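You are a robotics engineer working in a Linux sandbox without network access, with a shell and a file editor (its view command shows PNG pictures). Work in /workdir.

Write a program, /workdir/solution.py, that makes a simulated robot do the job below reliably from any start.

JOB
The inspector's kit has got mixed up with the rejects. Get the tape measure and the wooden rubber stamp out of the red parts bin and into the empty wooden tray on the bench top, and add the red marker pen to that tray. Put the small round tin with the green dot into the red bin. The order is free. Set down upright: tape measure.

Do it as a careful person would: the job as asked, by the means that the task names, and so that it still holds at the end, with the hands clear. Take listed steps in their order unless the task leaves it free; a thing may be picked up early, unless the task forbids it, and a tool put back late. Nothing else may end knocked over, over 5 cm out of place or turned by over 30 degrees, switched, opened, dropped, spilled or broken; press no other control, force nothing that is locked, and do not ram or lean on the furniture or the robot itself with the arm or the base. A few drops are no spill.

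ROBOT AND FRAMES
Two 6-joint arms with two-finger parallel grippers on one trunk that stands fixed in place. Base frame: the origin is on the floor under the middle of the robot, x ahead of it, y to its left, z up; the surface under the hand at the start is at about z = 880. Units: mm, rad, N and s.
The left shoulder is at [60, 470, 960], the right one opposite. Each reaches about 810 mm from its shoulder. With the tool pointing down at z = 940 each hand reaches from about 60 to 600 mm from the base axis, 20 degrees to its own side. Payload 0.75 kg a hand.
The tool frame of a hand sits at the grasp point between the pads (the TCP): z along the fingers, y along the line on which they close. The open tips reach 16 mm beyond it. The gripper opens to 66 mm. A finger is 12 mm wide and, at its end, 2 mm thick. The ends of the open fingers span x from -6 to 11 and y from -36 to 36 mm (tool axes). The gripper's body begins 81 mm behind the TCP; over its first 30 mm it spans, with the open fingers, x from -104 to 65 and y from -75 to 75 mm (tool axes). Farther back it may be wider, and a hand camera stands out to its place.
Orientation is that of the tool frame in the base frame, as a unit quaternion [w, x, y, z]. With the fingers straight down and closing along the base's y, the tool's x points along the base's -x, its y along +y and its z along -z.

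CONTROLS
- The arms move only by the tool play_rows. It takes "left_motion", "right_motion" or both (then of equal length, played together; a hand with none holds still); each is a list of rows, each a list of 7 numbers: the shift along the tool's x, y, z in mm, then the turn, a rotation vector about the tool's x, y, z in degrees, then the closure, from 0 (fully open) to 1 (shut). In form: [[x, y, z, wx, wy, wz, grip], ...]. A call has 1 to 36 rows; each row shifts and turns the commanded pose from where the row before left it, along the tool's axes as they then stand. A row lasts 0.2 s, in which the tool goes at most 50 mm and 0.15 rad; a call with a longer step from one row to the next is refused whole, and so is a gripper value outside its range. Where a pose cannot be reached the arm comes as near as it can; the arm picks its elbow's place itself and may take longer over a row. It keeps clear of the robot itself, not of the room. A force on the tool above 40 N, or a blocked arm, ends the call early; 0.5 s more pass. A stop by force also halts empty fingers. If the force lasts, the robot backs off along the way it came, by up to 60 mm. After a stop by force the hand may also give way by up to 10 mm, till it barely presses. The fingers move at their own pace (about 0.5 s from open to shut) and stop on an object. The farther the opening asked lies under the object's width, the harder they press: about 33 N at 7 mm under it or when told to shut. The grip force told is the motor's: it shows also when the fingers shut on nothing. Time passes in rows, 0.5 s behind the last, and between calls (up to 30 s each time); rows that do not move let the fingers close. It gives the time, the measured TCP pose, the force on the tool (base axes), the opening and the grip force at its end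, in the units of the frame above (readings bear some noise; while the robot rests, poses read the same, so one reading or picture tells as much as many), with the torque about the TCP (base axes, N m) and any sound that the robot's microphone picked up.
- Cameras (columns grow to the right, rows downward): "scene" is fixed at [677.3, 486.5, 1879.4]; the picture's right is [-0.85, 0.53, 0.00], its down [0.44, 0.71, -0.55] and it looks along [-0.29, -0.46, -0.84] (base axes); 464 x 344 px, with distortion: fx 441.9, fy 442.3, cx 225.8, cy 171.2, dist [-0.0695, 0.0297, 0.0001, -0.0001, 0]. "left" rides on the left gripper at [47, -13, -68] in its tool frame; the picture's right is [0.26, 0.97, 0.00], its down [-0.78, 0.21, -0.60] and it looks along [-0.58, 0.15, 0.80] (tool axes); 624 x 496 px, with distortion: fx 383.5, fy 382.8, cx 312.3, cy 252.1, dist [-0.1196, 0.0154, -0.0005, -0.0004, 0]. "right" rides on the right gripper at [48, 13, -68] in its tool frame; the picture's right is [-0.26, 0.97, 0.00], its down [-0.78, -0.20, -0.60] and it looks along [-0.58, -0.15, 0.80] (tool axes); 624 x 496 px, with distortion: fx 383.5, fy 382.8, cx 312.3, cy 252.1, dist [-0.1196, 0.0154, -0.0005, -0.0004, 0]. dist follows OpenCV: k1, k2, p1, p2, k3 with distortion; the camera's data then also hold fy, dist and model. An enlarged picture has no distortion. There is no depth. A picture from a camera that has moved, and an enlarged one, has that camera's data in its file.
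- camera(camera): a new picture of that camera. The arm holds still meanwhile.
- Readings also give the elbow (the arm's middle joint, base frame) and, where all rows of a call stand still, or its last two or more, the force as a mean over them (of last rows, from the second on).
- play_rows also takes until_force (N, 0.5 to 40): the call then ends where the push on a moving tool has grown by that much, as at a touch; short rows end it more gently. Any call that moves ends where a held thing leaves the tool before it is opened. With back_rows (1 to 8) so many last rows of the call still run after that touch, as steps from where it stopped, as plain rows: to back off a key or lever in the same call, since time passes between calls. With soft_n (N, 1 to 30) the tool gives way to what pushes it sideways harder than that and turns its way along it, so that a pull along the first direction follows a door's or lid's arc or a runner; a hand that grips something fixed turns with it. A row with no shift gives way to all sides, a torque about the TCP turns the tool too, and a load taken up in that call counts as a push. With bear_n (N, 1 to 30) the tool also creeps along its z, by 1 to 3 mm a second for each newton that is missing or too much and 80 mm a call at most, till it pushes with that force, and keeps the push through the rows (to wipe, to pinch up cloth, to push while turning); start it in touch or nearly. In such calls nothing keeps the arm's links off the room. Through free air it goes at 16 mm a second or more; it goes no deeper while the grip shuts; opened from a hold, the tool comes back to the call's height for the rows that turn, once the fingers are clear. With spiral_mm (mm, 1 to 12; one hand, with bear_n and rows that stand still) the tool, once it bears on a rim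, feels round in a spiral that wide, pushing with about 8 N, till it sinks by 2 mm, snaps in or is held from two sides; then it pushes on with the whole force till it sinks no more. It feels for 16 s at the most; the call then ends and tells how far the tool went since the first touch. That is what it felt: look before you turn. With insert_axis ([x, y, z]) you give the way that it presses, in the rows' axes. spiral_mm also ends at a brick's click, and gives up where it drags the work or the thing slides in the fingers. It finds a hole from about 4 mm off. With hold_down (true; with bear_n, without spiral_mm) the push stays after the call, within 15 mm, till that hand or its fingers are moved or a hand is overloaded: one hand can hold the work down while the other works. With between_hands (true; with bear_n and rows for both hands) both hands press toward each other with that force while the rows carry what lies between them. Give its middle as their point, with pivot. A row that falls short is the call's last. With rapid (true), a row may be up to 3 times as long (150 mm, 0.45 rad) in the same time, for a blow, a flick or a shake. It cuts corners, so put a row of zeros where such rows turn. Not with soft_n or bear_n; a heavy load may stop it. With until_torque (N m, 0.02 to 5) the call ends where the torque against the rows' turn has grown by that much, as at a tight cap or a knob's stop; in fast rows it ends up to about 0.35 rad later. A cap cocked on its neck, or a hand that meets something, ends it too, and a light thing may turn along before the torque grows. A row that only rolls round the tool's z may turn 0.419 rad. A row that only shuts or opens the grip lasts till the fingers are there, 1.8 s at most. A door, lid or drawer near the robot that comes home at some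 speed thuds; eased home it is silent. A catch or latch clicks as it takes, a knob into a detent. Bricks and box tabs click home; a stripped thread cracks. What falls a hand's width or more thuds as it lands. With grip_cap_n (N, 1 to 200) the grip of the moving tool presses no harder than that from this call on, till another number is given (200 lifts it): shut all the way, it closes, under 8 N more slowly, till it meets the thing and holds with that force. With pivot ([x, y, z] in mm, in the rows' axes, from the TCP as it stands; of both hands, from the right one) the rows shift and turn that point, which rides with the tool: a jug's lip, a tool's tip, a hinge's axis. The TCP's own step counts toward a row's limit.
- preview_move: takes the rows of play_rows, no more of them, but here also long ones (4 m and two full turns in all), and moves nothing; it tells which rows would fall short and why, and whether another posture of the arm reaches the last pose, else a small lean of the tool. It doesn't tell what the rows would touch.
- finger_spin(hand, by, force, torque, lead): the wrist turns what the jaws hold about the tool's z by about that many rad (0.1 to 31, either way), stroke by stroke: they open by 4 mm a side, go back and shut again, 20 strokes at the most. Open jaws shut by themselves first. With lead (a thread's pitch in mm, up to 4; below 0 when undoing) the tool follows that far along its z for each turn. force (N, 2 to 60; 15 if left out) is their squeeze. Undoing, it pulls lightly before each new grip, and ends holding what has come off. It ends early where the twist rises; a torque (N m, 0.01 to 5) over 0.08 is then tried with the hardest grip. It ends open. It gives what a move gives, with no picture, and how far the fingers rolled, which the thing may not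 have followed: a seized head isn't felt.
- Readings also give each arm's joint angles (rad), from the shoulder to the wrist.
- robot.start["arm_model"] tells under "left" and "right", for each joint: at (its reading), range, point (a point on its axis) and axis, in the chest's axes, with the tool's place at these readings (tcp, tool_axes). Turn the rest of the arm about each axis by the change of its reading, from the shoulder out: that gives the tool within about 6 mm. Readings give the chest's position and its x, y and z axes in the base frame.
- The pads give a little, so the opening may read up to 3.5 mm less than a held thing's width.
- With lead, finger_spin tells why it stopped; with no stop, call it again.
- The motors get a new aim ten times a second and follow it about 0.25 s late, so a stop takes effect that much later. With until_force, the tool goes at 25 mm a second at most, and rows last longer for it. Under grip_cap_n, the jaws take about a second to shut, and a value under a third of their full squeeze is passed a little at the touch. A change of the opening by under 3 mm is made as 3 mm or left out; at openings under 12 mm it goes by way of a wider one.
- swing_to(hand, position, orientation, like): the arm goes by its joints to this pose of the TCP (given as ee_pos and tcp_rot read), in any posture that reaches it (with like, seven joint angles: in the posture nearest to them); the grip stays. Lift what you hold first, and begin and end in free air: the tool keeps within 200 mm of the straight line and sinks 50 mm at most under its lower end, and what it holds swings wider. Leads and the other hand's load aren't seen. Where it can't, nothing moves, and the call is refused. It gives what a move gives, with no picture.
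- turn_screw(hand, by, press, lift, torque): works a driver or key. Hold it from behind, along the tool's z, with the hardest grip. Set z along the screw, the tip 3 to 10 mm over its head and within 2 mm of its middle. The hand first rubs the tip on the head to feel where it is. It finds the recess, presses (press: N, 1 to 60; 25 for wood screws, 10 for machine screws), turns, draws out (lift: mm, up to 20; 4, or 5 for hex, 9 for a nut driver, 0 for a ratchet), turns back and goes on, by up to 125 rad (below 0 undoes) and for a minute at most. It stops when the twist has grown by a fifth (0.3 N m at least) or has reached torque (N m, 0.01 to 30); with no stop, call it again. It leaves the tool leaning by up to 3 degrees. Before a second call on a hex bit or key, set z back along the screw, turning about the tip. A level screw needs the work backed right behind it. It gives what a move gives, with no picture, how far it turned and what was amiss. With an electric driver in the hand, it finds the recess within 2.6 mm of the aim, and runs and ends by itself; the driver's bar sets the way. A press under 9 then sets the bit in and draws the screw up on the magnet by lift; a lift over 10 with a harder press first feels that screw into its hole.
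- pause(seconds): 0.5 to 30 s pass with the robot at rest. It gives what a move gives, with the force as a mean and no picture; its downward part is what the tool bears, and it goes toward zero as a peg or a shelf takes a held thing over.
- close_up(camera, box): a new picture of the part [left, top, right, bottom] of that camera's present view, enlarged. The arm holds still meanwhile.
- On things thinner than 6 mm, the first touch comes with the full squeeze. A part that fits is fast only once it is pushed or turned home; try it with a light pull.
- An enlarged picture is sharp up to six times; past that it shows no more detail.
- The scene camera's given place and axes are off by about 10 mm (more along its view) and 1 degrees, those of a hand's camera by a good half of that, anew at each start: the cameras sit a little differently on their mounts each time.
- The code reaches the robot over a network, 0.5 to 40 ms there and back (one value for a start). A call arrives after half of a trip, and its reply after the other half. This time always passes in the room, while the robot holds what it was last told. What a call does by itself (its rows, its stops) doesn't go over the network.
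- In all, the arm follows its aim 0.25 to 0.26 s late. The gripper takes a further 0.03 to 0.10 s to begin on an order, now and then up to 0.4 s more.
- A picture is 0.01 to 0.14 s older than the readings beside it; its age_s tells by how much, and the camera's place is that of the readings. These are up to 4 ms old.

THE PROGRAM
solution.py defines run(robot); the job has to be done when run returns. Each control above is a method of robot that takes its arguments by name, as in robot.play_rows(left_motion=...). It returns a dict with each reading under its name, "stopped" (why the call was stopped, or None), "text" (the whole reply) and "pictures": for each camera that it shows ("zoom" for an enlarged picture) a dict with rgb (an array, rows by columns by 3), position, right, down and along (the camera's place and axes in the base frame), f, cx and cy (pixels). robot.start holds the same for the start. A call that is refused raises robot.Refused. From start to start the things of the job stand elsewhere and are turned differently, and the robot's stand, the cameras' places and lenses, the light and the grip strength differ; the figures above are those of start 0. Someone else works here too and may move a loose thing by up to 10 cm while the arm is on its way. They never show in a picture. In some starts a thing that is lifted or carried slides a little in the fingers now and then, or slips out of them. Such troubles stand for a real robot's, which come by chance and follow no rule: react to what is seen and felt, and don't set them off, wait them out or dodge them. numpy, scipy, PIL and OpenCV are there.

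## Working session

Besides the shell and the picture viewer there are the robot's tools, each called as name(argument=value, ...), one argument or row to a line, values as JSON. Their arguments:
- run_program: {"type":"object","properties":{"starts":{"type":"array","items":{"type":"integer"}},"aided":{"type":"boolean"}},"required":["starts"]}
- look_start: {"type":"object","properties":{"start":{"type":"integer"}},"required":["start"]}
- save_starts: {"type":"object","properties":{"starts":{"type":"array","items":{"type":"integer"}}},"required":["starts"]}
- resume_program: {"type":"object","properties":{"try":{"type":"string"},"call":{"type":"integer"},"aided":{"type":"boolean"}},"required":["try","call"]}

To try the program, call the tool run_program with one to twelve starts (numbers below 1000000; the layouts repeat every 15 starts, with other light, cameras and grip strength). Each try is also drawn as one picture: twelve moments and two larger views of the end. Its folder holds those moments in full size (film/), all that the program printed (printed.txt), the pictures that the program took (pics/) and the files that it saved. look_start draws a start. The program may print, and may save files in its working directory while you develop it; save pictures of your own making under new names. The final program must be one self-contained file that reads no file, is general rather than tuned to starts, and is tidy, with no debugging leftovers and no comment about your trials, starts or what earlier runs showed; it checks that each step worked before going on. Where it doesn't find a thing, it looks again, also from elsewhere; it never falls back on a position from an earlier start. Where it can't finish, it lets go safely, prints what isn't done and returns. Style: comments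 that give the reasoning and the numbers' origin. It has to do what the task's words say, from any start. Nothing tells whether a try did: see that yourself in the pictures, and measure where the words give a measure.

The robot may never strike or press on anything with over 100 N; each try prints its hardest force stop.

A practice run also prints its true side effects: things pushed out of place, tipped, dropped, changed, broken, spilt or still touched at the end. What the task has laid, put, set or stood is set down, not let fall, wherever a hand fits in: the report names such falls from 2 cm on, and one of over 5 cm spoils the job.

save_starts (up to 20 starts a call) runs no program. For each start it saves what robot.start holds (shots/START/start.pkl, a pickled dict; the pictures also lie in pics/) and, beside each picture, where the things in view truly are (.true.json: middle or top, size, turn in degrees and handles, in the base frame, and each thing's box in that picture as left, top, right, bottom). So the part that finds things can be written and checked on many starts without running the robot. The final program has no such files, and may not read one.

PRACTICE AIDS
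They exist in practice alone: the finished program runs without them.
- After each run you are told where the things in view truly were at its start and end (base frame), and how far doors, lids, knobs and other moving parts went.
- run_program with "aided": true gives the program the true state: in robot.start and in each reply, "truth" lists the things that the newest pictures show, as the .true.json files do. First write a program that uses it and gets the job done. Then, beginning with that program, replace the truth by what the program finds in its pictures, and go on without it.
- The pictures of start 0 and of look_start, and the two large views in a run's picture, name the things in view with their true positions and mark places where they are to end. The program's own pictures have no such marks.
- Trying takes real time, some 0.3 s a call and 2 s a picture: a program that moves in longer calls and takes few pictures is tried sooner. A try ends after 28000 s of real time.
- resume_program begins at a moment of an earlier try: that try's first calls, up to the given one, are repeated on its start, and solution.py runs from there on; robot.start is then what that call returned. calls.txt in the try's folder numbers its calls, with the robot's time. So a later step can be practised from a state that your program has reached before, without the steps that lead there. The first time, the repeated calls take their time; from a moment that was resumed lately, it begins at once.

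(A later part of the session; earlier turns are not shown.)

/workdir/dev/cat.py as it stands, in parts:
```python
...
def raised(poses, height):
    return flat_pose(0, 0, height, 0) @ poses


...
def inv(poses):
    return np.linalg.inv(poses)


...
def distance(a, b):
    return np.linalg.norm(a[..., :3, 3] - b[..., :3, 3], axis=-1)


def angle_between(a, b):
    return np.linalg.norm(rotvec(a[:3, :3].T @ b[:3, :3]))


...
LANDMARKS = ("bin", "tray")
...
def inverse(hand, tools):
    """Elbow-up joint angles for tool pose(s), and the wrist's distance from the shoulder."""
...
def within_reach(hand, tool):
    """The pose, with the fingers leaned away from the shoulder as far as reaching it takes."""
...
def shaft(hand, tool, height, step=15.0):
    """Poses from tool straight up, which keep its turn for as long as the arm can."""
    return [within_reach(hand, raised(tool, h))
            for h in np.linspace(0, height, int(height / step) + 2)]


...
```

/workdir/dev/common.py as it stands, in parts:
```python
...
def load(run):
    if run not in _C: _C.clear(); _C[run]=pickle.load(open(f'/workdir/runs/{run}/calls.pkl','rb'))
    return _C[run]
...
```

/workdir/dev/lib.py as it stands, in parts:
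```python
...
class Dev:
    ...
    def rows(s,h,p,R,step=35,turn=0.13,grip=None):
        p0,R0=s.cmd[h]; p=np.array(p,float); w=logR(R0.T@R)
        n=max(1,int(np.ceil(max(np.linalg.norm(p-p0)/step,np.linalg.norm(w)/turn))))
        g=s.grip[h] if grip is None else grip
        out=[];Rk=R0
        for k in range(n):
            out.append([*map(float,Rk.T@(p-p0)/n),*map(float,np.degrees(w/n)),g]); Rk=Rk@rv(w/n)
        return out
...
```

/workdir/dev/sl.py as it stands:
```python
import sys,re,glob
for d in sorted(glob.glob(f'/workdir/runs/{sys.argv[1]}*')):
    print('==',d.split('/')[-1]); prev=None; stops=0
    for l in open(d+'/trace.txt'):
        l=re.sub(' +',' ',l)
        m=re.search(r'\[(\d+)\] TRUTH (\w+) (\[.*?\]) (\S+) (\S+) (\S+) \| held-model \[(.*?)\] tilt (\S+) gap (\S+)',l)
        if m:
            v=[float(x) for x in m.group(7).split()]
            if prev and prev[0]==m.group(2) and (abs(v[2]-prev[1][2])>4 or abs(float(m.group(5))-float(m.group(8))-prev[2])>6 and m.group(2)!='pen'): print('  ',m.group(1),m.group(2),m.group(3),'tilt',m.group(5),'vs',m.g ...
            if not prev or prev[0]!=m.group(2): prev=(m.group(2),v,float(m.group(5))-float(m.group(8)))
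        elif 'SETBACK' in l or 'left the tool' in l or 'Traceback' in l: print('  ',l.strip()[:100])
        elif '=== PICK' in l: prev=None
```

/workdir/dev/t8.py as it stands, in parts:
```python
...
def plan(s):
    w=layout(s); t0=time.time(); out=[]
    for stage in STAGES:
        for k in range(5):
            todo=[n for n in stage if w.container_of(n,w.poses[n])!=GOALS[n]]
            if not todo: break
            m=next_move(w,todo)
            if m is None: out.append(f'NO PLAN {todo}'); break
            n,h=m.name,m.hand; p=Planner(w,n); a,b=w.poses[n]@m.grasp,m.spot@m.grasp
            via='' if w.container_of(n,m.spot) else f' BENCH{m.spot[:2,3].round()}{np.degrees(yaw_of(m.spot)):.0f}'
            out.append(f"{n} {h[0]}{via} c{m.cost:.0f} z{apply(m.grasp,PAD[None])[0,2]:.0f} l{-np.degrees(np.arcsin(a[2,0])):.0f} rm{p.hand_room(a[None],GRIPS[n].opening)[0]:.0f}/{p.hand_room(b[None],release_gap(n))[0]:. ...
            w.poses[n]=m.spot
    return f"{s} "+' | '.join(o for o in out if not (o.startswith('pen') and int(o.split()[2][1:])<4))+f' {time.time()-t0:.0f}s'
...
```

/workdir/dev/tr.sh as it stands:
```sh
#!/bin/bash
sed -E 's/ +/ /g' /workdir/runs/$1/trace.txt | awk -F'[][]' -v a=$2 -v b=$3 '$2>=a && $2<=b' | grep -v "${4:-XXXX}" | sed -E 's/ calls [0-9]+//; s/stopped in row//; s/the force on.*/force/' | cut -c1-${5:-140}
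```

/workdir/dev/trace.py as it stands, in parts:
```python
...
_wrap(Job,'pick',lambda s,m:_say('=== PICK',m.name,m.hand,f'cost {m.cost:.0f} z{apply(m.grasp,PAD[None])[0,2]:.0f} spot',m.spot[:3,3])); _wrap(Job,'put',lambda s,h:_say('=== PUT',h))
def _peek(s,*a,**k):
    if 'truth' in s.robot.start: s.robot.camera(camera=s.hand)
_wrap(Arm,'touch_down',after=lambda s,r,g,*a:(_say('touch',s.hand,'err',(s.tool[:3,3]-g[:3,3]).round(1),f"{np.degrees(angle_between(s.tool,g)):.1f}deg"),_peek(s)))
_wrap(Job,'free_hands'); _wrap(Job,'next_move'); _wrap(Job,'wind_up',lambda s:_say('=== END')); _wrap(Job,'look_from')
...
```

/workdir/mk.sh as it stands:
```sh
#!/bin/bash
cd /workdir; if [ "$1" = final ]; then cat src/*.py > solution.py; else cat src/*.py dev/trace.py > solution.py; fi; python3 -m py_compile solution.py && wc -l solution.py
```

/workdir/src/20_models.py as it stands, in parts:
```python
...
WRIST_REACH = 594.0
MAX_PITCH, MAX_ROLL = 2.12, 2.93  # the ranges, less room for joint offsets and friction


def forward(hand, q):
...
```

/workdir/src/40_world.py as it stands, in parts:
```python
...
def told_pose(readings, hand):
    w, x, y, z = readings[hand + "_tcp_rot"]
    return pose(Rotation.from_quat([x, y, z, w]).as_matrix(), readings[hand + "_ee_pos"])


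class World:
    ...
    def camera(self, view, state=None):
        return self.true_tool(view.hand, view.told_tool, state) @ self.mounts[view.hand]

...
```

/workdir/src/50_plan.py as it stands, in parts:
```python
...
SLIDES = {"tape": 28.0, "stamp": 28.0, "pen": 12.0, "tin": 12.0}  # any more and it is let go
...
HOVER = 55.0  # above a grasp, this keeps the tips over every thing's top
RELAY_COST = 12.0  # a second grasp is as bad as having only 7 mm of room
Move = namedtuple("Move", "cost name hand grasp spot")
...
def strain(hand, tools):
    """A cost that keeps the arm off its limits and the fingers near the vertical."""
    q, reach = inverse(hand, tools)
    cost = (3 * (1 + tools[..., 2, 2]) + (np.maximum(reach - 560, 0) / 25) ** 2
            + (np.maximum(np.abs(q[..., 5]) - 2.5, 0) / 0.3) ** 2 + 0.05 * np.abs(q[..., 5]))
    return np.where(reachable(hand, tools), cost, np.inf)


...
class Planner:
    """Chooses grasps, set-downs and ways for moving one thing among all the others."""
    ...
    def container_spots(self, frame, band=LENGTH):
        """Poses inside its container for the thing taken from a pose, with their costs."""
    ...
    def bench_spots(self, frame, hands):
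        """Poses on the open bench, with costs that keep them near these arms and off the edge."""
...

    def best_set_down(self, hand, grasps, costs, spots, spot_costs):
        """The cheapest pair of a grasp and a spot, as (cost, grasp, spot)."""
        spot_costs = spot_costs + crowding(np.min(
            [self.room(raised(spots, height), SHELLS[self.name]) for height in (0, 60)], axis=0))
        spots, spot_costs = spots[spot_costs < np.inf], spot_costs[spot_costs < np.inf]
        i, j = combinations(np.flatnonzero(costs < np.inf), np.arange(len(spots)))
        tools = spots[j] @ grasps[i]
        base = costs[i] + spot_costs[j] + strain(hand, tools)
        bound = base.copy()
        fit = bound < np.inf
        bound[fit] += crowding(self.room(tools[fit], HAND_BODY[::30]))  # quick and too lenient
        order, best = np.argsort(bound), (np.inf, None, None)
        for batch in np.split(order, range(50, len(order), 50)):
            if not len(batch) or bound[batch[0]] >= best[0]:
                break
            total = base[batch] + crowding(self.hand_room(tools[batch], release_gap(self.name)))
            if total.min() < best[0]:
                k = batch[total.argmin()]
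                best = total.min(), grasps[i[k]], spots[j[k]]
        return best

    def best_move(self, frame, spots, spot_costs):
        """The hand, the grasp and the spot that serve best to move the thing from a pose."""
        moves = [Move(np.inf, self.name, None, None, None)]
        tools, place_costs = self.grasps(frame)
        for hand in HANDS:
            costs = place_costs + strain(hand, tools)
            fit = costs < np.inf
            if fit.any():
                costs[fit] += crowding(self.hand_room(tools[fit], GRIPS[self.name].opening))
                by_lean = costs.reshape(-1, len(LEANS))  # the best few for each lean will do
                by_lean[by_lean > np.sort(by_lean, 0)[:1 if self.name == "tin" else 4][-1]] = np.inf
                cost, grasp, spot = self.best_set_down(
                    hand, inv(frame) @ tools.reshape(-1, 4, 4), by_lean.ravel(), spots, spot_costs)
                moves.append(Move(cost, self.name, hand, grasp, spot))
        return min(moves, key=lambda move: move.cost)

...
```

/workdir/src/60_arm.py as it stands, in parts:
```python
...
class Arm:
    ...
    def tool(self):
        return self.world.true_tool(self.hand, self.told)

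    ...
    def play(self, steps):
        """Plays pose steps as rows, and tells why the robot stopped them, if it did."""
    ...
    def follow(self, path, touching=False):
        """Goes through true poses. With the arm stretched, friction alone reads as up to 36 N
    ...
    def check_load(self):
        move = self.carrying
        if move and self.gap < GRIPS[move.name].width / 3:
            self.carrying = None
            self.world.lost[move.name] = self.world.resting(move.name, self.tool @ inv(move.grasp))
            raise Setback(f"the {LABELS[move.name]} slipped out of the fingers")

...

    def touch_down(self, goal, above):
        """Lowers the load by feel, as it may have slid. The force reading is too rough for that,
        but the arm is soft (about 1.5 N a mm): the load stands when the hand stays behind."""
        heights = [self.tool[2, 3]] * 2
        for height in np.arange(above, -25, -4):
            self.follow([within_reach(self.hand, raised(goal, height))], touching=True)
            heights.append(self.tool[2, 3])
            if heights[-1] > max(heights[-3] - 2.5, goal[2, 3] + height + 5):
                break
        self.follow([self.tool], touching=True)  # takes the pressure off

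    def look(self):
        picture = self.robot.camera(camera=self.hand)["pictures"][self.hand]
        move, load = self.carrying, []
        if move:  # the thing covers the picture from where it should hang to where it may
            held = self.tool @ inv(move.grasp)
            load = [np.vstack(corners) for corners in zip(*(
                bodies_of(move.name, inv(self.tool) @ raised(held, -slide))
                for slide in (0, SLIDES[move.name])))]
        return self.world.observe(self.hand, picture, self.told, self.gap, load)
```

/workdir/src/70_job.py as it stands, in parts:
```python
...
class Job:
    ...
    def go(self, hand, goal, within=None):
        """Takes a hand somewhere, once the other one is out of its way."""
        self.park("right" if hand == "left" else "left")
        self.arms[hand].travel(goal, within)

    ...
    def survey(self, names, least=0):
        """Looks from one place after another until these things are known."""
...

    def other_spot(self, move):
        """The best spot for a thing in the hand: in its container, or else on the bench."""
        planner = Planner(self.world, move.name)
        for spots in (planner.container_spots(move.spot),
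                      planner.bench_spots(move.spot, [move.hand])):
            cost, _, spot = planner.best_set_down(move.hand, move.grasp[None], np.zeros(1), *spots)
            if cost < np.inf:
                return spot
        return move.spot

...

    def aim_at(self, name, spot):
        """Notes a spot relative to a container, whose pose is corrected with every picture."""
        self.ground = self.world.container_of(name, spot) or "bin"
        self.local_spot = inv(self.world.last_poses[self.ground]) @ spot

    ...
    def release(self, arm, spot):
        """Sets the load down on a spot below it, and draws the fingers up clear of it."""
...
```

```bash
cd /workdir; dev/tr.sh 014_start3 0 216 "move \|opening" 150 | head -120; python3 dev/sl.py 014
```

```text
[1] TRUTH tape [380.0, 70.0, 917.0] -90.0 1 884.0
[1] TRUTH stamp [465.0, 70.0, 923.0] -90.0 0 884.0
[1] TRUTH pen [496.0, -314.0, 889.0] -75.0 0 880.0
[1] TRUTH tin [304.0, 302.0, 887.0] -57.0 0 880.0
[1] landmarks bin [418.3 82. ] -0 tray [ 429. -122.] -1
[2] TRUTH bin [420.0, 70.0, 942.0] -90.0 0 880.0
[4] look left [ 316.6 423.6 1151.5] yaw-76 lean2 side-1 gap 66.1 n=168 med=0.18 bin [424.8 69.3] 2 tray [ 431.1 -131.9] 1
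[4] sight pen [ 514.5 -303.4 889. ] -77 tilt 0 q1.39 s0.69 FOUND q1.37
[4] missing stamp
[4] missing tape
[4] sight tin [303. 298. 887.] 0 tilt 0 q1.51 s1.00 FOUND q1.51
[5] TRUTH tray [420.0, -130.0, 893.0] -90.0 0 880.0
[7] look right [ 316.1 -446. 1147.4] yaw70 lean1 side3 gap 66.1 n=274 med=0.28 bin [415.9 69.7] 1 tray [ 418.4 -128.5] 1
[7] sight pen [ 494.7 -313.4 889. ] -74 tilt 0 q1.87 s0.73 
[7] sight tin [303. 299.5 887. ] 0 tilt 0 q1.64 s0.37 
[7] missing stamp
[7] missing tape
[10] look left [ 339.4 90.4 1135. ] yaw-1 lean1 side-3 gap 66.1 n=128 med=0.21 bin [414.9 69.5] 1 tray [ 416.5 -128.7] 0
[10] sight tin [297. 302. 887.] 0 tilt 0 q1.91 s0.95 
[10] sight stamp [461. 69.5 923. ] 92 tilt 0 q1.43 s1.00 FOUND q1.48
[10] sight tape [374.7 69.5 917.5] -88 tilt 0 q1.86 s1.00 FOUND q1.87
[16] look right [ 336.4 -149. 1134.9] yaw-0 lean-1 side-0 gap 66.1 n=151 med=0.25 bin [413.7 69.4] 0 tray [ 414.8 -129.7] -0
[16] sight pen [ 493.7 -314.4 889. ] -74 tilt 0 q1.74 s0.34 
[16] === PICK pen right cost 1 z8 spot [ 420.7 -153.7 889. ]
[21] look right [ 492.8 -316.4 954.6] yaw105 lean-0 side0 gap 66.1 n=137 med=0.24 bin [412.7 69.1] 0 tray [ 413.3 -130.3] -0
[21] sight pen [ 489.2 -315. 889. ] -76 tilt 0 q1.78 s0.70 
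[25] look right [ 489. -313.9 898.5] yaw103 lean0 side-0 gap 44.1 n=80 med=0.16 bin [412.7 69.1] 0 tray [ 413.2 -130.3] -0
[25] sight pen [ 488.9 -315. 889. ] -76 tilt 0 q1.77 s0.58 
[26] TRUTH pen [496.0, -314.0, 889.0] -75.0 1 880.0
[27] TRUTH pen [494.0, -315.0, 908.0] -75.0 1 899.0 | held-model [6. 1. 1.] tilt 0 gap 15.7
[27] === PUT right
[28] TRUTH pen [495.0, -315.0, 951.0] -75.0 1 942.0 | held-model [7. 0. 1.] tilt 0 gap 15.7
[29] TRUTH pen [429.0, -157.0, 956.0] -179.0 1 946.0 | held-model [10. 1. 3.] tilt 0 gap 15.7
[30] TRUTH pen [430.0, -151.0, 923.0] -179.0 2 913.0 | held-model [10. 2. 3.] tilt 0 gap 15.7
[31] look right [ 421.5 -153. 930.5] yaw-0 lean0 side0 gap 15.7 n=50 med=0.22 bin [412.6 69.2] 0 tray [ 413.2 -130.2] -0
[32] TRUTH pen [428.0, -152.0, 916.0] -179.0 2 906.0 | held-model [9. 2. 3.] tilt 0 gap 15.7
[33] TRUTH pen [427.0, -151.0, 914.0] -179.0 2 904.0 | held-model [9. 2. 2.] tilt 0 gap 15.7
[34] TRUTH pen [428.0, -152.0, 910.0] -179.0 2 900.0 | held-model [9. 2. 3.] tilt 0 gap 15.7
[35] TRUTH pen [428.0, -152.0, 906.0] -179.0 2 896.0 | held-model [10. 1. 2.] tilt 0 gap 15.7
[36] TRUTH pen [429.0, -152.0, 902.0] -180.0 2 892.0 | held-model [9. 2. 2.] tilt 0 gap 15.7
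[37] TRUTH pen [429.0, -152.0, 898.0] -180.0 2 889.0 | held-model [9. 2. 3.] tilt 0 gap 15.7
[38] TRUTH pen [429.0, -153.0, 898.0] -180.0 1 889.0 | held-model [9. 2. 3.] tilt 0 gap 15.7
[39] TRUTH pen [429.0, -152.0, 898.0] -180.0 2 889.0 | held-model [9. 2. 3.] tilt 0 gap 15.7
[40] touch right err [ 1.4 0.1 -2.7] 0.4deg
[42] TRUTH pen [429.0, -152.0, 898.0] -180.0 0 889.0
[45] look right [ 420.9 -153.6 969.4] yaw-0 lean-0 side0 gap 65.8 n=117 med=0.39 bin [412.5 69.7] 0 tray [ 413.3 -130.2] -0
[45] sight pen [ 422.7 -153. 898. ] 179 tilt 0 q2.50 s0.70 
[45] === PICK tape left cost 1 z35 spot [366.8 219.7 880. ]
[50] look left [371.1 65. 983.7] yaw-88 lean-5 side-0 gap 66.1 n=54 med=0.07 bin [413.2 68.5] 0 tray [ 413.8 -131.1] -0
[50] sight tape [372. 69.8 917.5] -89 tilt 0 q2.50 s1.00 
[55] look left [371.6 66. 930. ] yaw-89 lean-5 side-0 gap 58.1 n=0 med=0.00 bin [413.2 68.5] 0 tray [ 413.8 -131.1] -0
[55] sight tape [371.8 68.8 917.5] -92 tilt 0 q2.00 s0.97 
[56] TRUTH tape [377.0, 70.0, 917.0] -89.0 0 884.0
[57] TRUTH tape [376.0, 71.0, 933.0] -89.0 1 899.0 | held-model [7. 0. 0.] tilt 1 gap 31.5
[57] === PUT left
[58] TRUTH tape [376.0, 69.0, 1088.0] -90.0 10 1048.0 | held-model [6. 1. 1.] tilt 9 gap 31.5
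[59] TRUTH tape [372.0, 219.0, 1087.0] 90.0 1 1053.0 | held-model [6. 2. 0.] tilt 0 gap 31.5
[60] TRUTH tape [376.0, 221.0, 955.0] 91.0 0 921.0 | held-model [6. 1. 0.] tilt 0 gap 31.5
[61] TRUTH tape [372.0, 218.0, 953.0] 90.0 1 919.0 | held-model [5. 1. 1.] tilt 0 gap 31.5
[62] look left [366.6 220.6 964.4] yaw90 lean-5 side0 gap 31.5 n=0 med=0.00 bin [413.2 68.5] 0 tray [ 413.8 -131.1] -0
[63] TRUTH tape [372.0, 219.0, 946.0] 90.0 1 912.0 | held-model [5. 1. 0.] tilt 0 gap 31.5
[64] TRUTH tape [373.0, 220.0, 941.0] 90.0 0 908.0 | held-model [6. 1. 0.] tilt 0 gap 31.5
[65] TRUTH tape [373.0, 220.0, 938.0] 90.0 0 904.0 | held-model [5. 1. 1.] tilt 0 gap 31.5
[66] TRUTH tape [373.0, 220.0, 935.0] 90.0 0 901.0 | held-model [6. 1. 1.] tilt 0 gap 31.5
[67] TRUTH tape [372.0, 221.0, 929.0] 90.0 0 896.0 | held-model [5. 2. 0.] tilt 0 gap 31.5
[68] TRUTH tape [373.0, 220.0, 926.0] 90.0 0 892.0 | held-model [5. 1. 1.] tilt 0 gap 31.5
[69] TRUTH tape [373.0, 221.0, 922.0] 90.0 0 888.0 | held-model [6. 1. 1.] tilt 0 gap 31.5
[70] TRUTH tape [373.0, 221.0, 917.0] 90.0 0 884.0 | held-model [6. 1. 0.] tilt 0 gap 31.5
[71] TRUTH tape [372.0, 220.0, 914.0] 90.0 1 880.0 | held-model [5. 1. 1.] tilt 0 gap 31.5
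[72] TRUTH tape [373.0, 219.0, 914.0] 90.0 0 880.0 | held-model [6. 0. 1.] tilt 0 gap 31.5
[73] TRUTH tape [373.0, 219.0, 913.0] 90.0 0 880.0 | held-model [5. 1. 1.] tilt 1 gap 31.8
[74] touch left err [ 0.2 0.2 -1. ] 0.8deg
[76] TRUTH tape [373.0, 219.0, 913.0] 90.0 1 880.0
[79] look left [365.9 222.4 987.3] yaw90 lean-5 side-0 gap 65.8 n=0 med=0.00 bin [413.2 68.5] 0 tray [ 413.8 -131.1] -0
[79] sight tape [369.5 216.8 913.5] 91 tilt 0 q2.17 s1.00 
[79] sight tin [298.5 301. 887. ] 0 tilt 0 q1.98 s0.98 
[79] === PICK tape left cost 11 z35 spot [ 407.7 -115. 889. ]
[82] look left [371.1 225.7 976. ] yaw91 lean-45 side-1 gap 65.8 n=206 med=0.14 bin [414.6 68.1] 0 tray [ 414.3 -131.4] -0
[82] sight tape [369. 218.3 913.5] 91 tilt 0 q1.86 s1.00 
[86] look left [368.4 227.3 919.1] yaw91 lean-45 side0 gap 57.7 n=136 med=0.15 bin [414.5 68. ] 0 tray [ 414.3 -131.4] -0
[86] sight tape [368.9 217.8 913.5] 93 tilt 0 q1.65 s0.97 
[87] TRUTH tape [374.0, 219.0, 913.0] 90.0 1 880.0
[88] TRUTH tape [372.0, 220.0, 931.0] 90.0 1 897.0 | held-model [5. 1. 1.] tilt 1 gap 31.8
[88] === PUT left
[89] TRUTH tape [371.0, 221.0, 1096.0] 89.0 1 1062.0 | held-model [6. 2. 2.] tilt 1 gap 31.8
[90] TRUTH tape [394.0, 30.0, 1095.0] -159.0 89 1056.0 | held-model [ 5. 3. -0.] tilt 89 gap 31.8
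[91] TRUTH tape [414.0, -115.0, 1100.0] 165.0 20 1056.0 | held-model [8. 2. 2.] tilt 19 gap 31.8
[92] TRUTH tape [415.0, -115.0, 970.0] 163.0 3 935.0 | held-model [7. 2. 2.] tilt 3 gap 31.8
[93] TRUTH tape [415.0, -113.0, 960.0] 164.0 2 925.0 | held-model [7. 2. 2.] tilt 2 gap 31.8
[94] look left [ 398.7 -112.4 964. ] yaw165 lean-46 side1 gap 31.8 n=128 med=0.21 bin [414.3 68.3] 0 tray [ 414.2 -131.7] -0
[95] TRUTH tape [417.0, -112.0, 953.0] 164.0 2 918.0 | held-model [8. 2. 3.] tilt 1 gap 31.8
[96] TRUTH tape [417.0, -114.0, 951.0] 164.0 2 916.0 | held-model [8. 3. 2.] tilt 2 gap 31.8
[97] STOPPED  2 (left hand): force
[97] TRUTH tape [416.0, -114.0, 958.0] 164.0 3 923.0 | held-model [8. 2. 2.] tilt 3 gap 31.8
[98] TRUTH tape [417.0, -117.0, 969.0] 164.0 4 933.0 | held-model [8. 2. 2.] tilt 4 gap 31.8
[99] TRUTH tape [416.0, -113.0, 955.0] 164.0 3 920.0 | held-model [8. 2. 2.] tilt 2 gap 31.8
[100] TRUTH tape [417.0, -114.0, 960.0] 164.0 3 925.0 | held-model [8. 2. 2.] tilt 2 gap 31.8
[101] TRUTH tape [417.0, -114.0, 963.0] 164.0 3 928.0 | held-model [8. 2. 2.] tilt 3 gap 31.8
[101] touch left err [ 0.2 -0.4 38. ] 2.6deg
[103] TRUTH tape [416.0, -124.0, 922.0] -174.0 1 889.0
[103] TRUTH pen [429.0, -153.0, 898.0] -178.0 0 889.0
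[106] look left [ 404.5 -111.1 1048.2] yaw165 lean-53 side7 gap 65.8 n=171 med=0.11 bin [415.1 68.6] 0 tray [ 413.4 -131.6] -0
[106] sight pen [ 422.3 -156.1 898. ] -178 tilt 0 q1.82 s0.94 
[106] sight tape [ 409.3 -128.1 922.5] 176 tilt 0 q2.06 s1.00 
[106] === PICK stamp left cost 2 z46 spot [399.9 188.6 880. ]
[110] look left [463. 67. 996.2] yaw-29 lean10 side0 gap 65.8 n=56 med=0.16 bin [415. 68.4] 0 tray [ 413.5 -131.8] -0
[110] sight stamp [461.1 68.4 923. ] 91 tilt 0 q1.64 s1.00 
[114] look left [463.1 68.3 942.9] yaw-29 lean10 side-0 gap 49.7 n=0 med=0.00 bin [415. 68.4] 0 tray [ 413.5 -131.8] -0
[114] sight stamp [461.1 67.9 923. ] 91 tilt 0 q1.43 s1.00 
[116] TRUTH stamp [465.0, 70.0, 944.0] -90.0 0 905.0 | held-model [ 4. 1. -0.] tilt 0 gap 25.2
[116] === PUT left
[117] TRUTH stamp [468.0, 69.0, 1091.0] -91.0 14 1046.0 | held-model [ 5. 2. -1.] tilt 13 gap 25.2
[118] TRUTH stamp [407.0, 191.0, 1093.0] -151.0 1 1054.0 | held-model [ 5. 3. -0.] tilt 0 gap 25.2
[119] TRUTH stamp [403.0, 188.0, 960.0] -151.0 1 921.0 | held-model [ 4. 2. -0.] tilt 0 gap 25.2
[120] TRUTH stamp [404.0, 191.0, 957.0] -151.0 1 917.0 | held-model [5. 3. 0.] tilt 0 gap 25.2
[121] look left [399.5 186. 975. ] yaw-90 lean10 side0 gap 25.2 n=104 med=0.20 bin [415.2 68.7] -0 tray [ 413.6 -131.9] -0
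[122] TRUTH stamp [405.0, 192.0, 951.0] -150.0 1 912.0 | held-model [ 4. 3. -0.] tilt 0 gap 25.2
[123] TRUTH stamp [405.0, 191.0, 947.0] -150.0 1 908.0 | held-model [ 4. 3. -0.] tilt 0 gap 25.2
[124] TRUTH stamp [405.0, 191.0, 943.0] -150.0 1 904.0 | held-model [ 4. 2. -1.] tilt 0 gap 25.2
[125] TRUTH stamp [403.0, 190.0, 938.0] -151.0 1 899.0 | held-model [ 4. 3. -0.] tilt 0 gap 25.2
== 014_start16
   32 pen [405.0, -113.0, 946.0] tilt 1 vs 0 off [-2.0, -5.0, -5.0] gap 15.5
   60 tape [407.0, 357.0, 1077.0] tilt 1 vs 1 off [1.0, -6.0, -9.0] gap 31.6
   128 tape [440.0, -68.0, 1082.0] tilt 11 vs 13 off [-3.0, -5.0, -7.0] gap 31.6
== 014_start3
```

```bash
cd /workdir; cat > dev/t21.py <<'EOF'
from common import *
run,a,b=sys.argv[1],int(sys.argv[2]),int(sys.argv[3])
C=[c for c in load(run) if c[0]!='world']
for n in range(a,b+1):
    k,kw,r=C[n]
    if k!='play_rows': print(n,k); continue
    h='left' if 'left_motion' in kw else 'right'; T=told_pose(r,h); rows=np.array(kw[h+'_motion']); q,reach=inverse(h,T)
    print(n,len(rows),'cmd',(T[:3,:3]@rows[:,:3].sum(0)).round(1),'pos',T[:3,3].round(1),'F',np.round(r[h+'_contact_force']),'q',np.array(r[h+'_joint angles']).round(3)[:3]*1000,f'r{reach:.0f}',r['stopped'] or '')
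EOF
python3 dev/t21.py 014_start3 91 104;  dev/tr.sh 014_start3 88 104 "TRUTH" 170; grep -h "touch\|STOPPED" runs/014_*/trace.txt | sed -E 's/ +/ /g'
```

```text
91 23 cmd [ -3.2 -96.2 -83.6] pos [ 398.7 -117.1 1106.9] F [ -9.  34. -14.] q [1232.  766.    0.] r595 
92 10 cmd [  -4.4   17.4 -133.9] pos [ 401.7 -117.8  978.8] F [-3. 10. -1.] q [1222.  953.    0.] r597 
93 2 cmd [  0.9   2.3 -10.6] pos [ 402.3 -116.   968.8] F [-2.  5.  0.] q [1220.  962.    0.] r596 
94 camera
95 2 cmd [ 1.  -1.7 -2.7] pos [ 403.9 -115.2  961.6] F [-9. 25. -4.] q [1220.  979.    0.] r597 
96 2 cmd [-1.2 -1.5 29.8] pos [ 403.7 -117.7  960.1] F [ 3. -8. -8.] q [1220.  979.    0.] r597 
97 2 cmd [-0.4  0.7  5.6] pos [ 403.  -117.5  966.6] F [-2.  6. -1.] q [1220.  962.    0.] r596 stopped in row 2 (left hand): the force on the tool passed its limit at 40 N (the readings are from after the stop); the commanded pose is now the measured one
98 2 cmd [ 1.8 -2.1 19.2] pos [ 403.8 -119.7  977.7] F [-10.  30.  -8.] q [1220.  963.    0.] r598 
99 2 cmd [ -0.6   4.4 -15.1] pos [ 402.8 -116.6  964.1] F [  6. -21.   3.] q [1220.  963.    0.] r596 
100 2 cmd [ 0.3 -1.6  1.1] pos [ 403.5 -117.1  968.8] F [-12.  32.  -8.] q [1220.  963.    0.] r597 
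101 2 cmd [ 0.2 -0.   7. ] pos [ 403.5 -117.4  971.8] F [-11.  29.  -9.] q [1220.  963.    0.] r597 
102 camera
103 2 cmd [0. 0. 0.] pos [ 404.7 -117.3  974.3] F [-8. 22. -5.] q [1220.  963.    0.] r597 
104 10 cmd [-4.3  9.6 95.7] pos [ 406.5 -114.6 1052.6] F [  4. -10.  -3.] q [1223.  871.    0.] r599 
[88] move left [368.7 227. 943. ] yaw91 lean-45 side-0 err [-2.2 1.1 -6.9] 0.9deg gap 31.8 F [ 0. -0. -14.]
[88] === PUT left
[89] move left [ 366.6 228.1 1101.9] yaw91 lean-44 side1 err [-1.3 0.1 -1.2] 0.5deg gap 31.8 F [ -0. -2. -12.]
[91] move left [ 399.9 -113. 1101.9] yaw163 lean-56 side13 err [-2.8 -0.5 -0. ] 1.0deg gap 31.8 F [ -9. 34. -14.]
[93] move left [ 399.9 -113. 966.9] yaw165 lean-47 side2 err [-0.3 1. -2.7] 0.4deg gap 31.8 F [-2. 5. 0.]
[94] look left [ 398.7 -112.4 964. ] yaw165 lean-46 side1 gap 31.8 n=128 med=0.21 bin [414.3 68.3] 0 tray [ 414.2 -131.7] -0
[97] STOPPED  2 (left hand): force
[99] move left [ 399.7 -113.4 960.9] yaw165 lean-47 side2 err [-0.5 0.5 -1.7] 0.2deg gap 31.8 F [ 6. -21. 3.]
[101] touch left err [ 0.2 -0.4 38. ] 2.6deg
[103] opening left 48.0 -> 47.6 0.1
[104] move left [ 401.2 -113.7 1034.4] yaw164 lean-52 side7 err [ 2.2 2.2 13. ] 0.9deg gap 47.6 F [ 4. -10. -3.]
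[40] touch right err [1.1 0.8 5.8] 0.8deg
[72] touch left err [ 0.5 -0.6 8.9] 0.7deg
[110] touch left err [ 0.5 -4.5 -4.1] 2.1deg
[132] STOPPED stopped in row 2 (left hand): the force on the tool passed its limit at 40 N (the readings are from after the 
[133] STOPPED stopped in row 2 (left hand): the force on the tool passed its limit at 40 N (the readings are from after the 
[144] touch left err [ 2.3 -3.5 6.8] 1.9deg
[175] touch left err [ 1.2 -2.4 -0.7] 0.8deg
[40] touch right err [ 1.4 0.1 -2.7] 0.4deg
[74] touch left err [ 0.2 0.2 -1. ] 0.8deg
[97] STOPPED stopped in row 2 (left hand): the force on the tool passed its limit at 40 N (the readings are from after the 
[101] touch left err [ 0.2 -0.4 38. ] 2.6deg
[133] touch left err [ 1.9 -1.6 -0.4] 0.7deg
[170] touch left err [ 0.3 -0.2 0.4] 0.7deg
[176] STOPPED stopped in row 6 (left hand): the force on the tool passed its limit at 40 N (the readings are from after the 
[201] touch left err [ 0.7 -1.7 0.3] 0.9deg
```

```bash
cd /workdir; python3 - <<'EOF'
p='src/60_arm.py'; s=open(p).read()
a=s.index("    def touch_down("); b=s.index("    def look(self):")
s=s[:a]+'''    def nudge(self, height):
        """Shifts the command straight up or down, whatever the hand has done so far."""
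        aim, self.aim = self.aim, raised(self.aim, height)
        stopped = self.play([inv(aim) @ self.aim, np.eye(4)])
        self.check_load()
        return stopped

    def touch_down(self, goal, slide):
        """Lowers the load by feel, from RUN_IN above where it would touch if it had slid. The
        force reading is too rough for that, but the arm is soft (about 1.5 N a mm): the load
        stands when the hand stays behind its command. Friction can hold the hand back as well,
        so no joint may turn back on the way, and a touch high up needs three steps of proof."""
        self.follow(shaft(self.hand, raised(goal, slide), RUN_IN, 6)[::-1], touching=True)
        heights = [self.tool[2, 3] + 8] * 3 + [self.tool[2, 3]]
        while heights[-1] > goal[2, 3] - 15 and len(heights) < 30:
            if self.nudge(-4):
                self.follow([raised(self.tool, -2)], touching=True)
            heights.append(self.tool[2, 3])
            steps = 2 if heights[-1] < goal[2, 3] + 8 else 3
            sunk = heights[-1 - steps] - heights[-1]
            if sunk < 1.25 * steps:
                self.nudge(3 * steps - sunk)  # takes most of the pressure off
                break

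'''+s[b:]
open(p,'w').write(s)
p='src/50_plan.py'; s=open(p).read()
s=s.replace('''RELAY_COST = 12.0''','''RUN_IN = 20.0  # a descent this long has every joint moving against its friction
RELAY_COST = 12.0''')
s=s.replace('''    def best_set_down(self, hand, grasps, costs, spots, spot_costs):
        """The cheapest pair of a grasp and a spot, as (cost, grasp, spot)."""''','''    def best_set_down(self, hand, frame, grasps, costs, spots, spot_costs):
        """The cheapest pair of a grasp and a spot, as (cost, grasp, spot). A long roll of the
        wrist between the two poses costs too, as it swings the thing over in a leaning hand."""''')
s=s.replace('''        base = costs[i] + spot_costs[j] + strain(hand, tools)
''','''        roll = inverse(hand, tools)[0][:, 5] - inverse(hand, frame @ grasps)[0][i, 5]
        base = costs[i] + spot_costs[j] + strain(hand, tools) + roll ** 2 * (1.02 + tools[:, 2, 2])
''')
s=s.replace('''                cost, grasp, spot = self.best_set_down(
                    hand, inv(frame) @ tools.reshape(-1, 4, 4), by_lean.ravel(), spots, spot_costs)''','''                cost, grasp, spot = self.best_set_down(
                    hand, frame, inv(frame) @ tools.reshape(-1, 4, 4), by_lean.ravel(), spots,
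                    spot_costs)''')
s=s.replace("(np.maximum(reach - 560, 0) / 25) ** 2","(np.maximum(reach - 560, 0) / 17) ** 2")
open(p,'w').write(s)
p='src/70_job.py'; s=open(p).read()
a=s.index("    def other_spot("); b=s.index("    def aim_at(")
s=s[:a]+'''    def check_spot(self, move):
        """Keeps the spot for a load if it is still free and in reach, or else aims at the best
        other one: in the thing's container, or failing that on the bench."""
        planner, spot = Planner(self.world, move.name), self.spot()
        for spots in (lambda: (spot[None], np.zeros(1)), lambda: planner.container_spots(spot),
                      lambda: planner.bench_spots(spot, [move.hand])):
            best = planner.best_set_down(move.hand, spot, move.grasp[None], np.zeros(1), *spots())
            if best[0] < np.inf:
                self.aim_at(move.name, best[2])
                return

    def put(self, hand):
        """Carries the load to its spot, checks the spot by a picture, and sets the load down."""
        arm = self.arms[hand]
        move = arm.carrying

        def above_spot():
            return raised(self.spot() @ move.grasp, SLIDES[move.name] + RUN_IN)

        self.go(hand, above_spot(), within=4)
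        for _ in range(3):
            self.look(hand)
            self.survey(LANDMARKS)
            self.check_spot(move)
            hover = within_reach(hand, above_spot())
            if distance(arm.tool, hover) < 10 and angle_between(arm.tool, hover) < 0.15:
                break
            self.go(hand, above_spot(), within=4)
        self.release(arm, self.spot())
        self.look(hand)

'''+s[b:]
open(p,'w').write(s)
p='dev/trace.py'; s=open(p).read()
s=s.replace('''def _peek(s,*a,**k):
    if 'truth' in s.robot.start: s.robot.camera(camera=s.hand)
''','').replace(",_peek(s))",",)")
open(p,'w').write(s)
EOF
./mk.sh; cd dev; OMP_NUM_THREADS=1 python3 t8.py 'range(15)' | sed 's/| tin l c4.*r[0-9/]* / /'
```

```text
1689 solution.py
0 stamp l c24 z58 l-25 rm10/15/15 r536/589 | tape l BENCH[285. -65.]-90 c18 z39 l-5 rm15/10/21 r523/583 | tape r c9 z35 l20 rm9/12/10 r435/545  20s
1 stamp l c5 z46 l15 rm10/22/14 r563/573 | tape l BENCH[470. 360.]-60 c1 z35 l-5 rm15/17/16 r550/469 | tape l c7 z35 l-25 rm11/14/12 r514/584  10s
2 tape l c10 z35 l-5 rm15/10/10 r518/588 | stamp l c9 z46 l15 rm9/16/12 r516/574  10s
3 tape l BENCH[390. 250.]-30 c1 z35 l-5 rm15/24/30 r555/448 | tape l c12 z35 l-45 rm26/10/8 r264/588 | stamp l BENCH[420. 220.]-120 c2 z46 l10 rm12/17/30 r570/442 | stamp l c8 z46 l25 rm30/15/13 r409/588  24s
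4 tape l BENCH[390. 250.]-30 c1 z35 l-5 rm15/24/18 r555/448 | tape l c5 z35 l-45 rm27/15/14 r264/577 | stamp l c39 z58 l-30 rm7/7/14 r547/590  29s
5 tape l c8 z35 l-5 rm15/10/16 r550/593 | stamp l c15 z46 l-15 rm10/11/8 r567/588  11s
6 tape l BENCH[390. 250.]-30 c1 z35 l-5 rm15/24/30 r555/448 | tape l c5 z35 l-45 rm28/12/13 r264/580 | stamp l c8 z46 l15 rm9/15/12 r549/576  23s
7 tape l c3 z35 l-5 rm15/15/18 r483/576 | stamp l c6 z46 l15 rm10/14/18 r505/586  9s
8 tape l BENCH[375. 300.]-30 c1 z35 l-5 rm15/24/30 r518/413 | tape l c9 z35 l-45 rm29/14/22 r228/578 | stamp l c8 z46 l15 rm9/16/13 r516/578 | tin l BENCH[450. 270.]-90 c1 z8 l-30 rm18/30/30 r382/368 | tin l c5 z7 l20 rm20/11/12 r395/491 30s
9 tape l BENCH[375. 285.]-90 c1 z35 l-5 rm15/15/16 r518/411 | tape l c7 z35 l-45 rm14/14/22 r332/578 | stamp l c8 z46 l15 rm9/16/13 r516/578  26s
10 tape l BENCH[435. 235.]-90 c1 z35 l-5 rm15/15/24 r555/483 | tape l c15 z35 l-45 rm21/10/8 r397/588 | stamp l BENCH[435. 235.]0 c2 z46 l-10 rm12/17/16 r563/488 | stamp l c12 z46 l-45 rm21/17/8 r400/574 | tin l c5 z7 l20 rm19/11/12 r376/524 34s
11 stamp l BENCH[390. 190.]-150 c2 z46 l10 rm12/24/20 r566/448 | stamp l c6 z46 l-45 rm30/17/20 r408/577 | tape l BENCH[285. -65.]-90 c18 z39 l-5 rm15/10/21 r523/583 | tape r c1 z35 l5 rm18/18/17 r482/472  38s
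12 stamp l c11 z46 l-15 rm10/15/12 r569/591 | tape r c48 z49 l-20 rm8/20/15 r590/497  16s
13 tape l c7 z35 l-5 rm15/12/13 r518/588 | stamp l c10 z46 l-15 rm10/15/12 r533/593 | tin l BENCH[450. 270.]-30 c1 z8 l-30 rm16/16/30 r386/389 | tin l c5 z7 l20 rm20/11/12 r395/491 13s
14 stamp l BENCH[420. 220.]-120 c2 z46 l10 rm12/17/30 r570/442 | stamp l c6 z46 l-45 rm30/15/16 r311/579 | tape l BENCH[390. 250.]-30 c1 z35 l-5 rm15/24/30 r555/448 | tape l c15 z35 l-45 rm29/10/9 r264/592  38s
```

```bash
cd /workdir; python3 - <<'EOF'
import pickle
s=pickle.load(open('/workdir/shots/0/start.pkl','rb'))
m=s['arm_model']['left']
for j in (m['joints'] if 'joints' in m else m): print(j if not isinstance(j,str) else (j,m[j]))
EOF
grep -n "def reachable" -A4 src/20_models.py
```

```text
('at', [-0.00244, -0.29618, 0.0, 1.43798, 0.00052, 2.008, -0.00279])
('range', [[-3.05433, 3.05433], [-1.81514, 1.22173], [0.0, 0.0], [0.03491, 3.10669], [-3.05433, 3.05433], [-1.8326, 2.19911], [-3.05433, 3.05433]])
('point', [[60.0, 470.0, -48.0], [60.0, 470.0, 0.0], [60.0, 470.0, 0.0], [29.4, 469.9, 304.3], [211.3, 470.4, 387.5], [302.2, 470.6, 429.1], [301.3, 470.6, 324.4]])
('axis', [[0.0, 0.0, -1.0], [-0.0025, 1.0, 0.0], [0.0, 0.0, 0.0], [-0.0025, 1.0, 0.0], [-0.9093, -0.0023, -0.416], [-0.0023, 1.0, -0.0004], [0.0081, 0.0004, 1.0]])
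('slides', [False, False, False, False, False, False, False])
('tcp', [300.6, 470.5, 229.4])
('tool_axes', [[-1.0, -0.0004, 0.0074], [-0.0004, 1.0, -0.0004], [-0.0074, -0.0004, -1.0]])
151:def reachable(hand, tools):
152-    q, reach = inverse(hand, tools)
153-    return (reach < WRIST_REACH) & (q[..., 4] < MAX_PITCH) & (np.abs(q[..., 5]) < MAX_ROLL)
154-
155-
```

```bash
cd /workdir; python3 - <<'EOF'
p='src/20_models.py'; s=open(p).read()
s=s.replace('''    return (reach < WRIST_REACH) & (q[..., 4] < MAX_PITCH) & (np.abs(q[..., 5]) < MAX_ROLL)
''','''    return ((reach < WRIST_REACH) & (q[..., 4] > MIN_PITCH) & (q[..., 4] < MAX_PITCH)
            & (np.abs(q[..., 5]) < MAX_ROLL))
''')
s=s.replace('''MAX_PITCH, MAX_ROLL = 2.12, 2.93  # the ranges, less room for joint offsets and friction
''','''MAX_PITCH, MAX_ROLL = 2.12, 2.93  # the ranges, less room for joint offsets and friction
MIN_PITCH = 0.4  # nearer to a straight wrist, its two roll joints swing about
''')
open(p,'w').write(s)
p='src/50_plan.py'; s=open(p).read()
s=s.replace('''    cost = (3 * (1 + tools[..., 2, 2]) + (np.maximum(reach - 560, 0) / 17) ** 2
''','''    cost = (3 * (1 + tools[..., 2, 2]) + (np.maximum(reach - 560, 0) / 17) ** 2
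            + (np.maximum(330 - reach, 0) / 30) ** 2 + (np.maximum(0.8 - q[..., 4], 0) / 0.2) ** 2
''')
open(p,'w').write(s)
p='dev/t8.py'; s=open(p).read()
s=s.replace("r{inverse(h,a)[1]:.0f}/{inverse(h,b)[1]:.0f}","r{inverse(h,a)[1]:.0f}/{inverse(h,b)[1]:.0f} p{inverse(h,a)[0][4]:.1f}/{inverse(h,b)[0][4]:.1f}")
open(p,'w').write(s)
EOF
./mk.sh; cd dev; OMP_NUM_THREADS=1 python3 t8.py '(1,3,4,8,10,14)'
```

```text
1692 solution.py
1 stamp l c5 z46 l15 rm10/22/14 r563/573 p1.3/1.3 | tape l BENCH[470. 360.]-60 c1 z35 l-5 rm15/17/16 r550/469 p1.5/1.3 | tape l c7 z35 l-25 rm11/14/12 r514/584 p1.6/1.2 | tin l c4 z7 l10 rm30/9/27 r400/542 p0.9/1.3 12s
3 tape r c47 z49 l-20 rm8/25/16 r590/566 p1.3/1.7 | stamp l BENCH[420. 220.]-120 c2 z46 l10 rm12/17/30 r570/442 p1.4/1.0 | stamp l c7 z46 l25 rm30/12/13 r426/583 p1.0/1.1 | tin l c4 z7 l10 rm30/9/27 r331/548 p1.0/1.3 19s
4 stamp l c15 z46 l-15 rm8/15/12 r557/590 p1.3/1.4 | tape r c49 z49 l-20 rm8/20/13 r590/499 p1.3/1.1 | tin l c4 z7 l10 rm30/9/27 r330/540 p0.9/1.2 17s
8 tape l c16 z39 l-10 rm10/10/13 r475/593 p1.1/1.5 | stamp l c20 z52 l-20 rm10/15/13 r526/592 p1.2/1.3 | tin l BENCH[435. 270.]-120 c2 z7 l-25 rm14/21/30 r397/407 p0.7/1.0 | tin l c5 z8 l15 rm15/9/19 r399/498 p0.8/1.1 20s
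10 tape l BENCH[435. 235.]-90 c1 z35 l-5 rm15/15/24 r555/483 p1.5/1.3 | tape l c15 z35 l-45 rm21/10/8 r397/588 p1.0/1.1 | stamp l BENCH[435. 235.]0 c2 z46 l-10 rm12/17/16 r563/488 p1.4/1.4 | stamp l c12 z46 l-45 rm21/17/8 r400/574 p1.0/1.1 | tin l c5 z7 l20 rm20/11/12 r388/524 p0.8/1.1 33s
14 stamp l BENCH[420. 220.]-120 c2 z46 l10 rm12/17/30 r570/442 p1.4/1.0 | stamp l c8 z46 l-45 rm30/15/11 r355/579 p0.8/0.7 | tape l BENCH[300. -65.]90 c16 z35 l-5 rm15/8/23 r555/591 p1.5/1.5 | tape r c1 z35 l5 rm18/18/15 r486/468 p1.2/1.2 | tin l c4 z7 l10 rm30/9/27 r330/564 p1.0/1.6 35s
```

```bash
cd /workdir; ls; wc -l src/*; cat mk.sh; ls runs | tail -20
```

```text
__pycache__
dev
ds
mk.sh
pics
runs
shots
solution.py
src
src_v1
start0
viz
  137 src/10_head.py
  201 src/20_models.py
  197 src/30_view.py
  151 src/35_find.py
  282 src/40_world.py
  244 src/50_plan.py
  165 src/60_arm.py
  237 src/70_job.py
 1614 total
#!/bin/bash
cd /workdir; if [ "$1" = final ]; then cat src/*.py > solution.py; else cat src/*.py dev/trace.py > solution.py; fi; python3 -m py_compile solution.py && wc -l solution.py
011_start21
011_start3
012_start15
012_start16
012_start17
012_start18
012_start19
012_start20
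012_start26
012_start29
013_start16
013_start30
013_start31
013_start32
013_start33
013_start34
013_start35
013_start36
014_start16
014_start3
```

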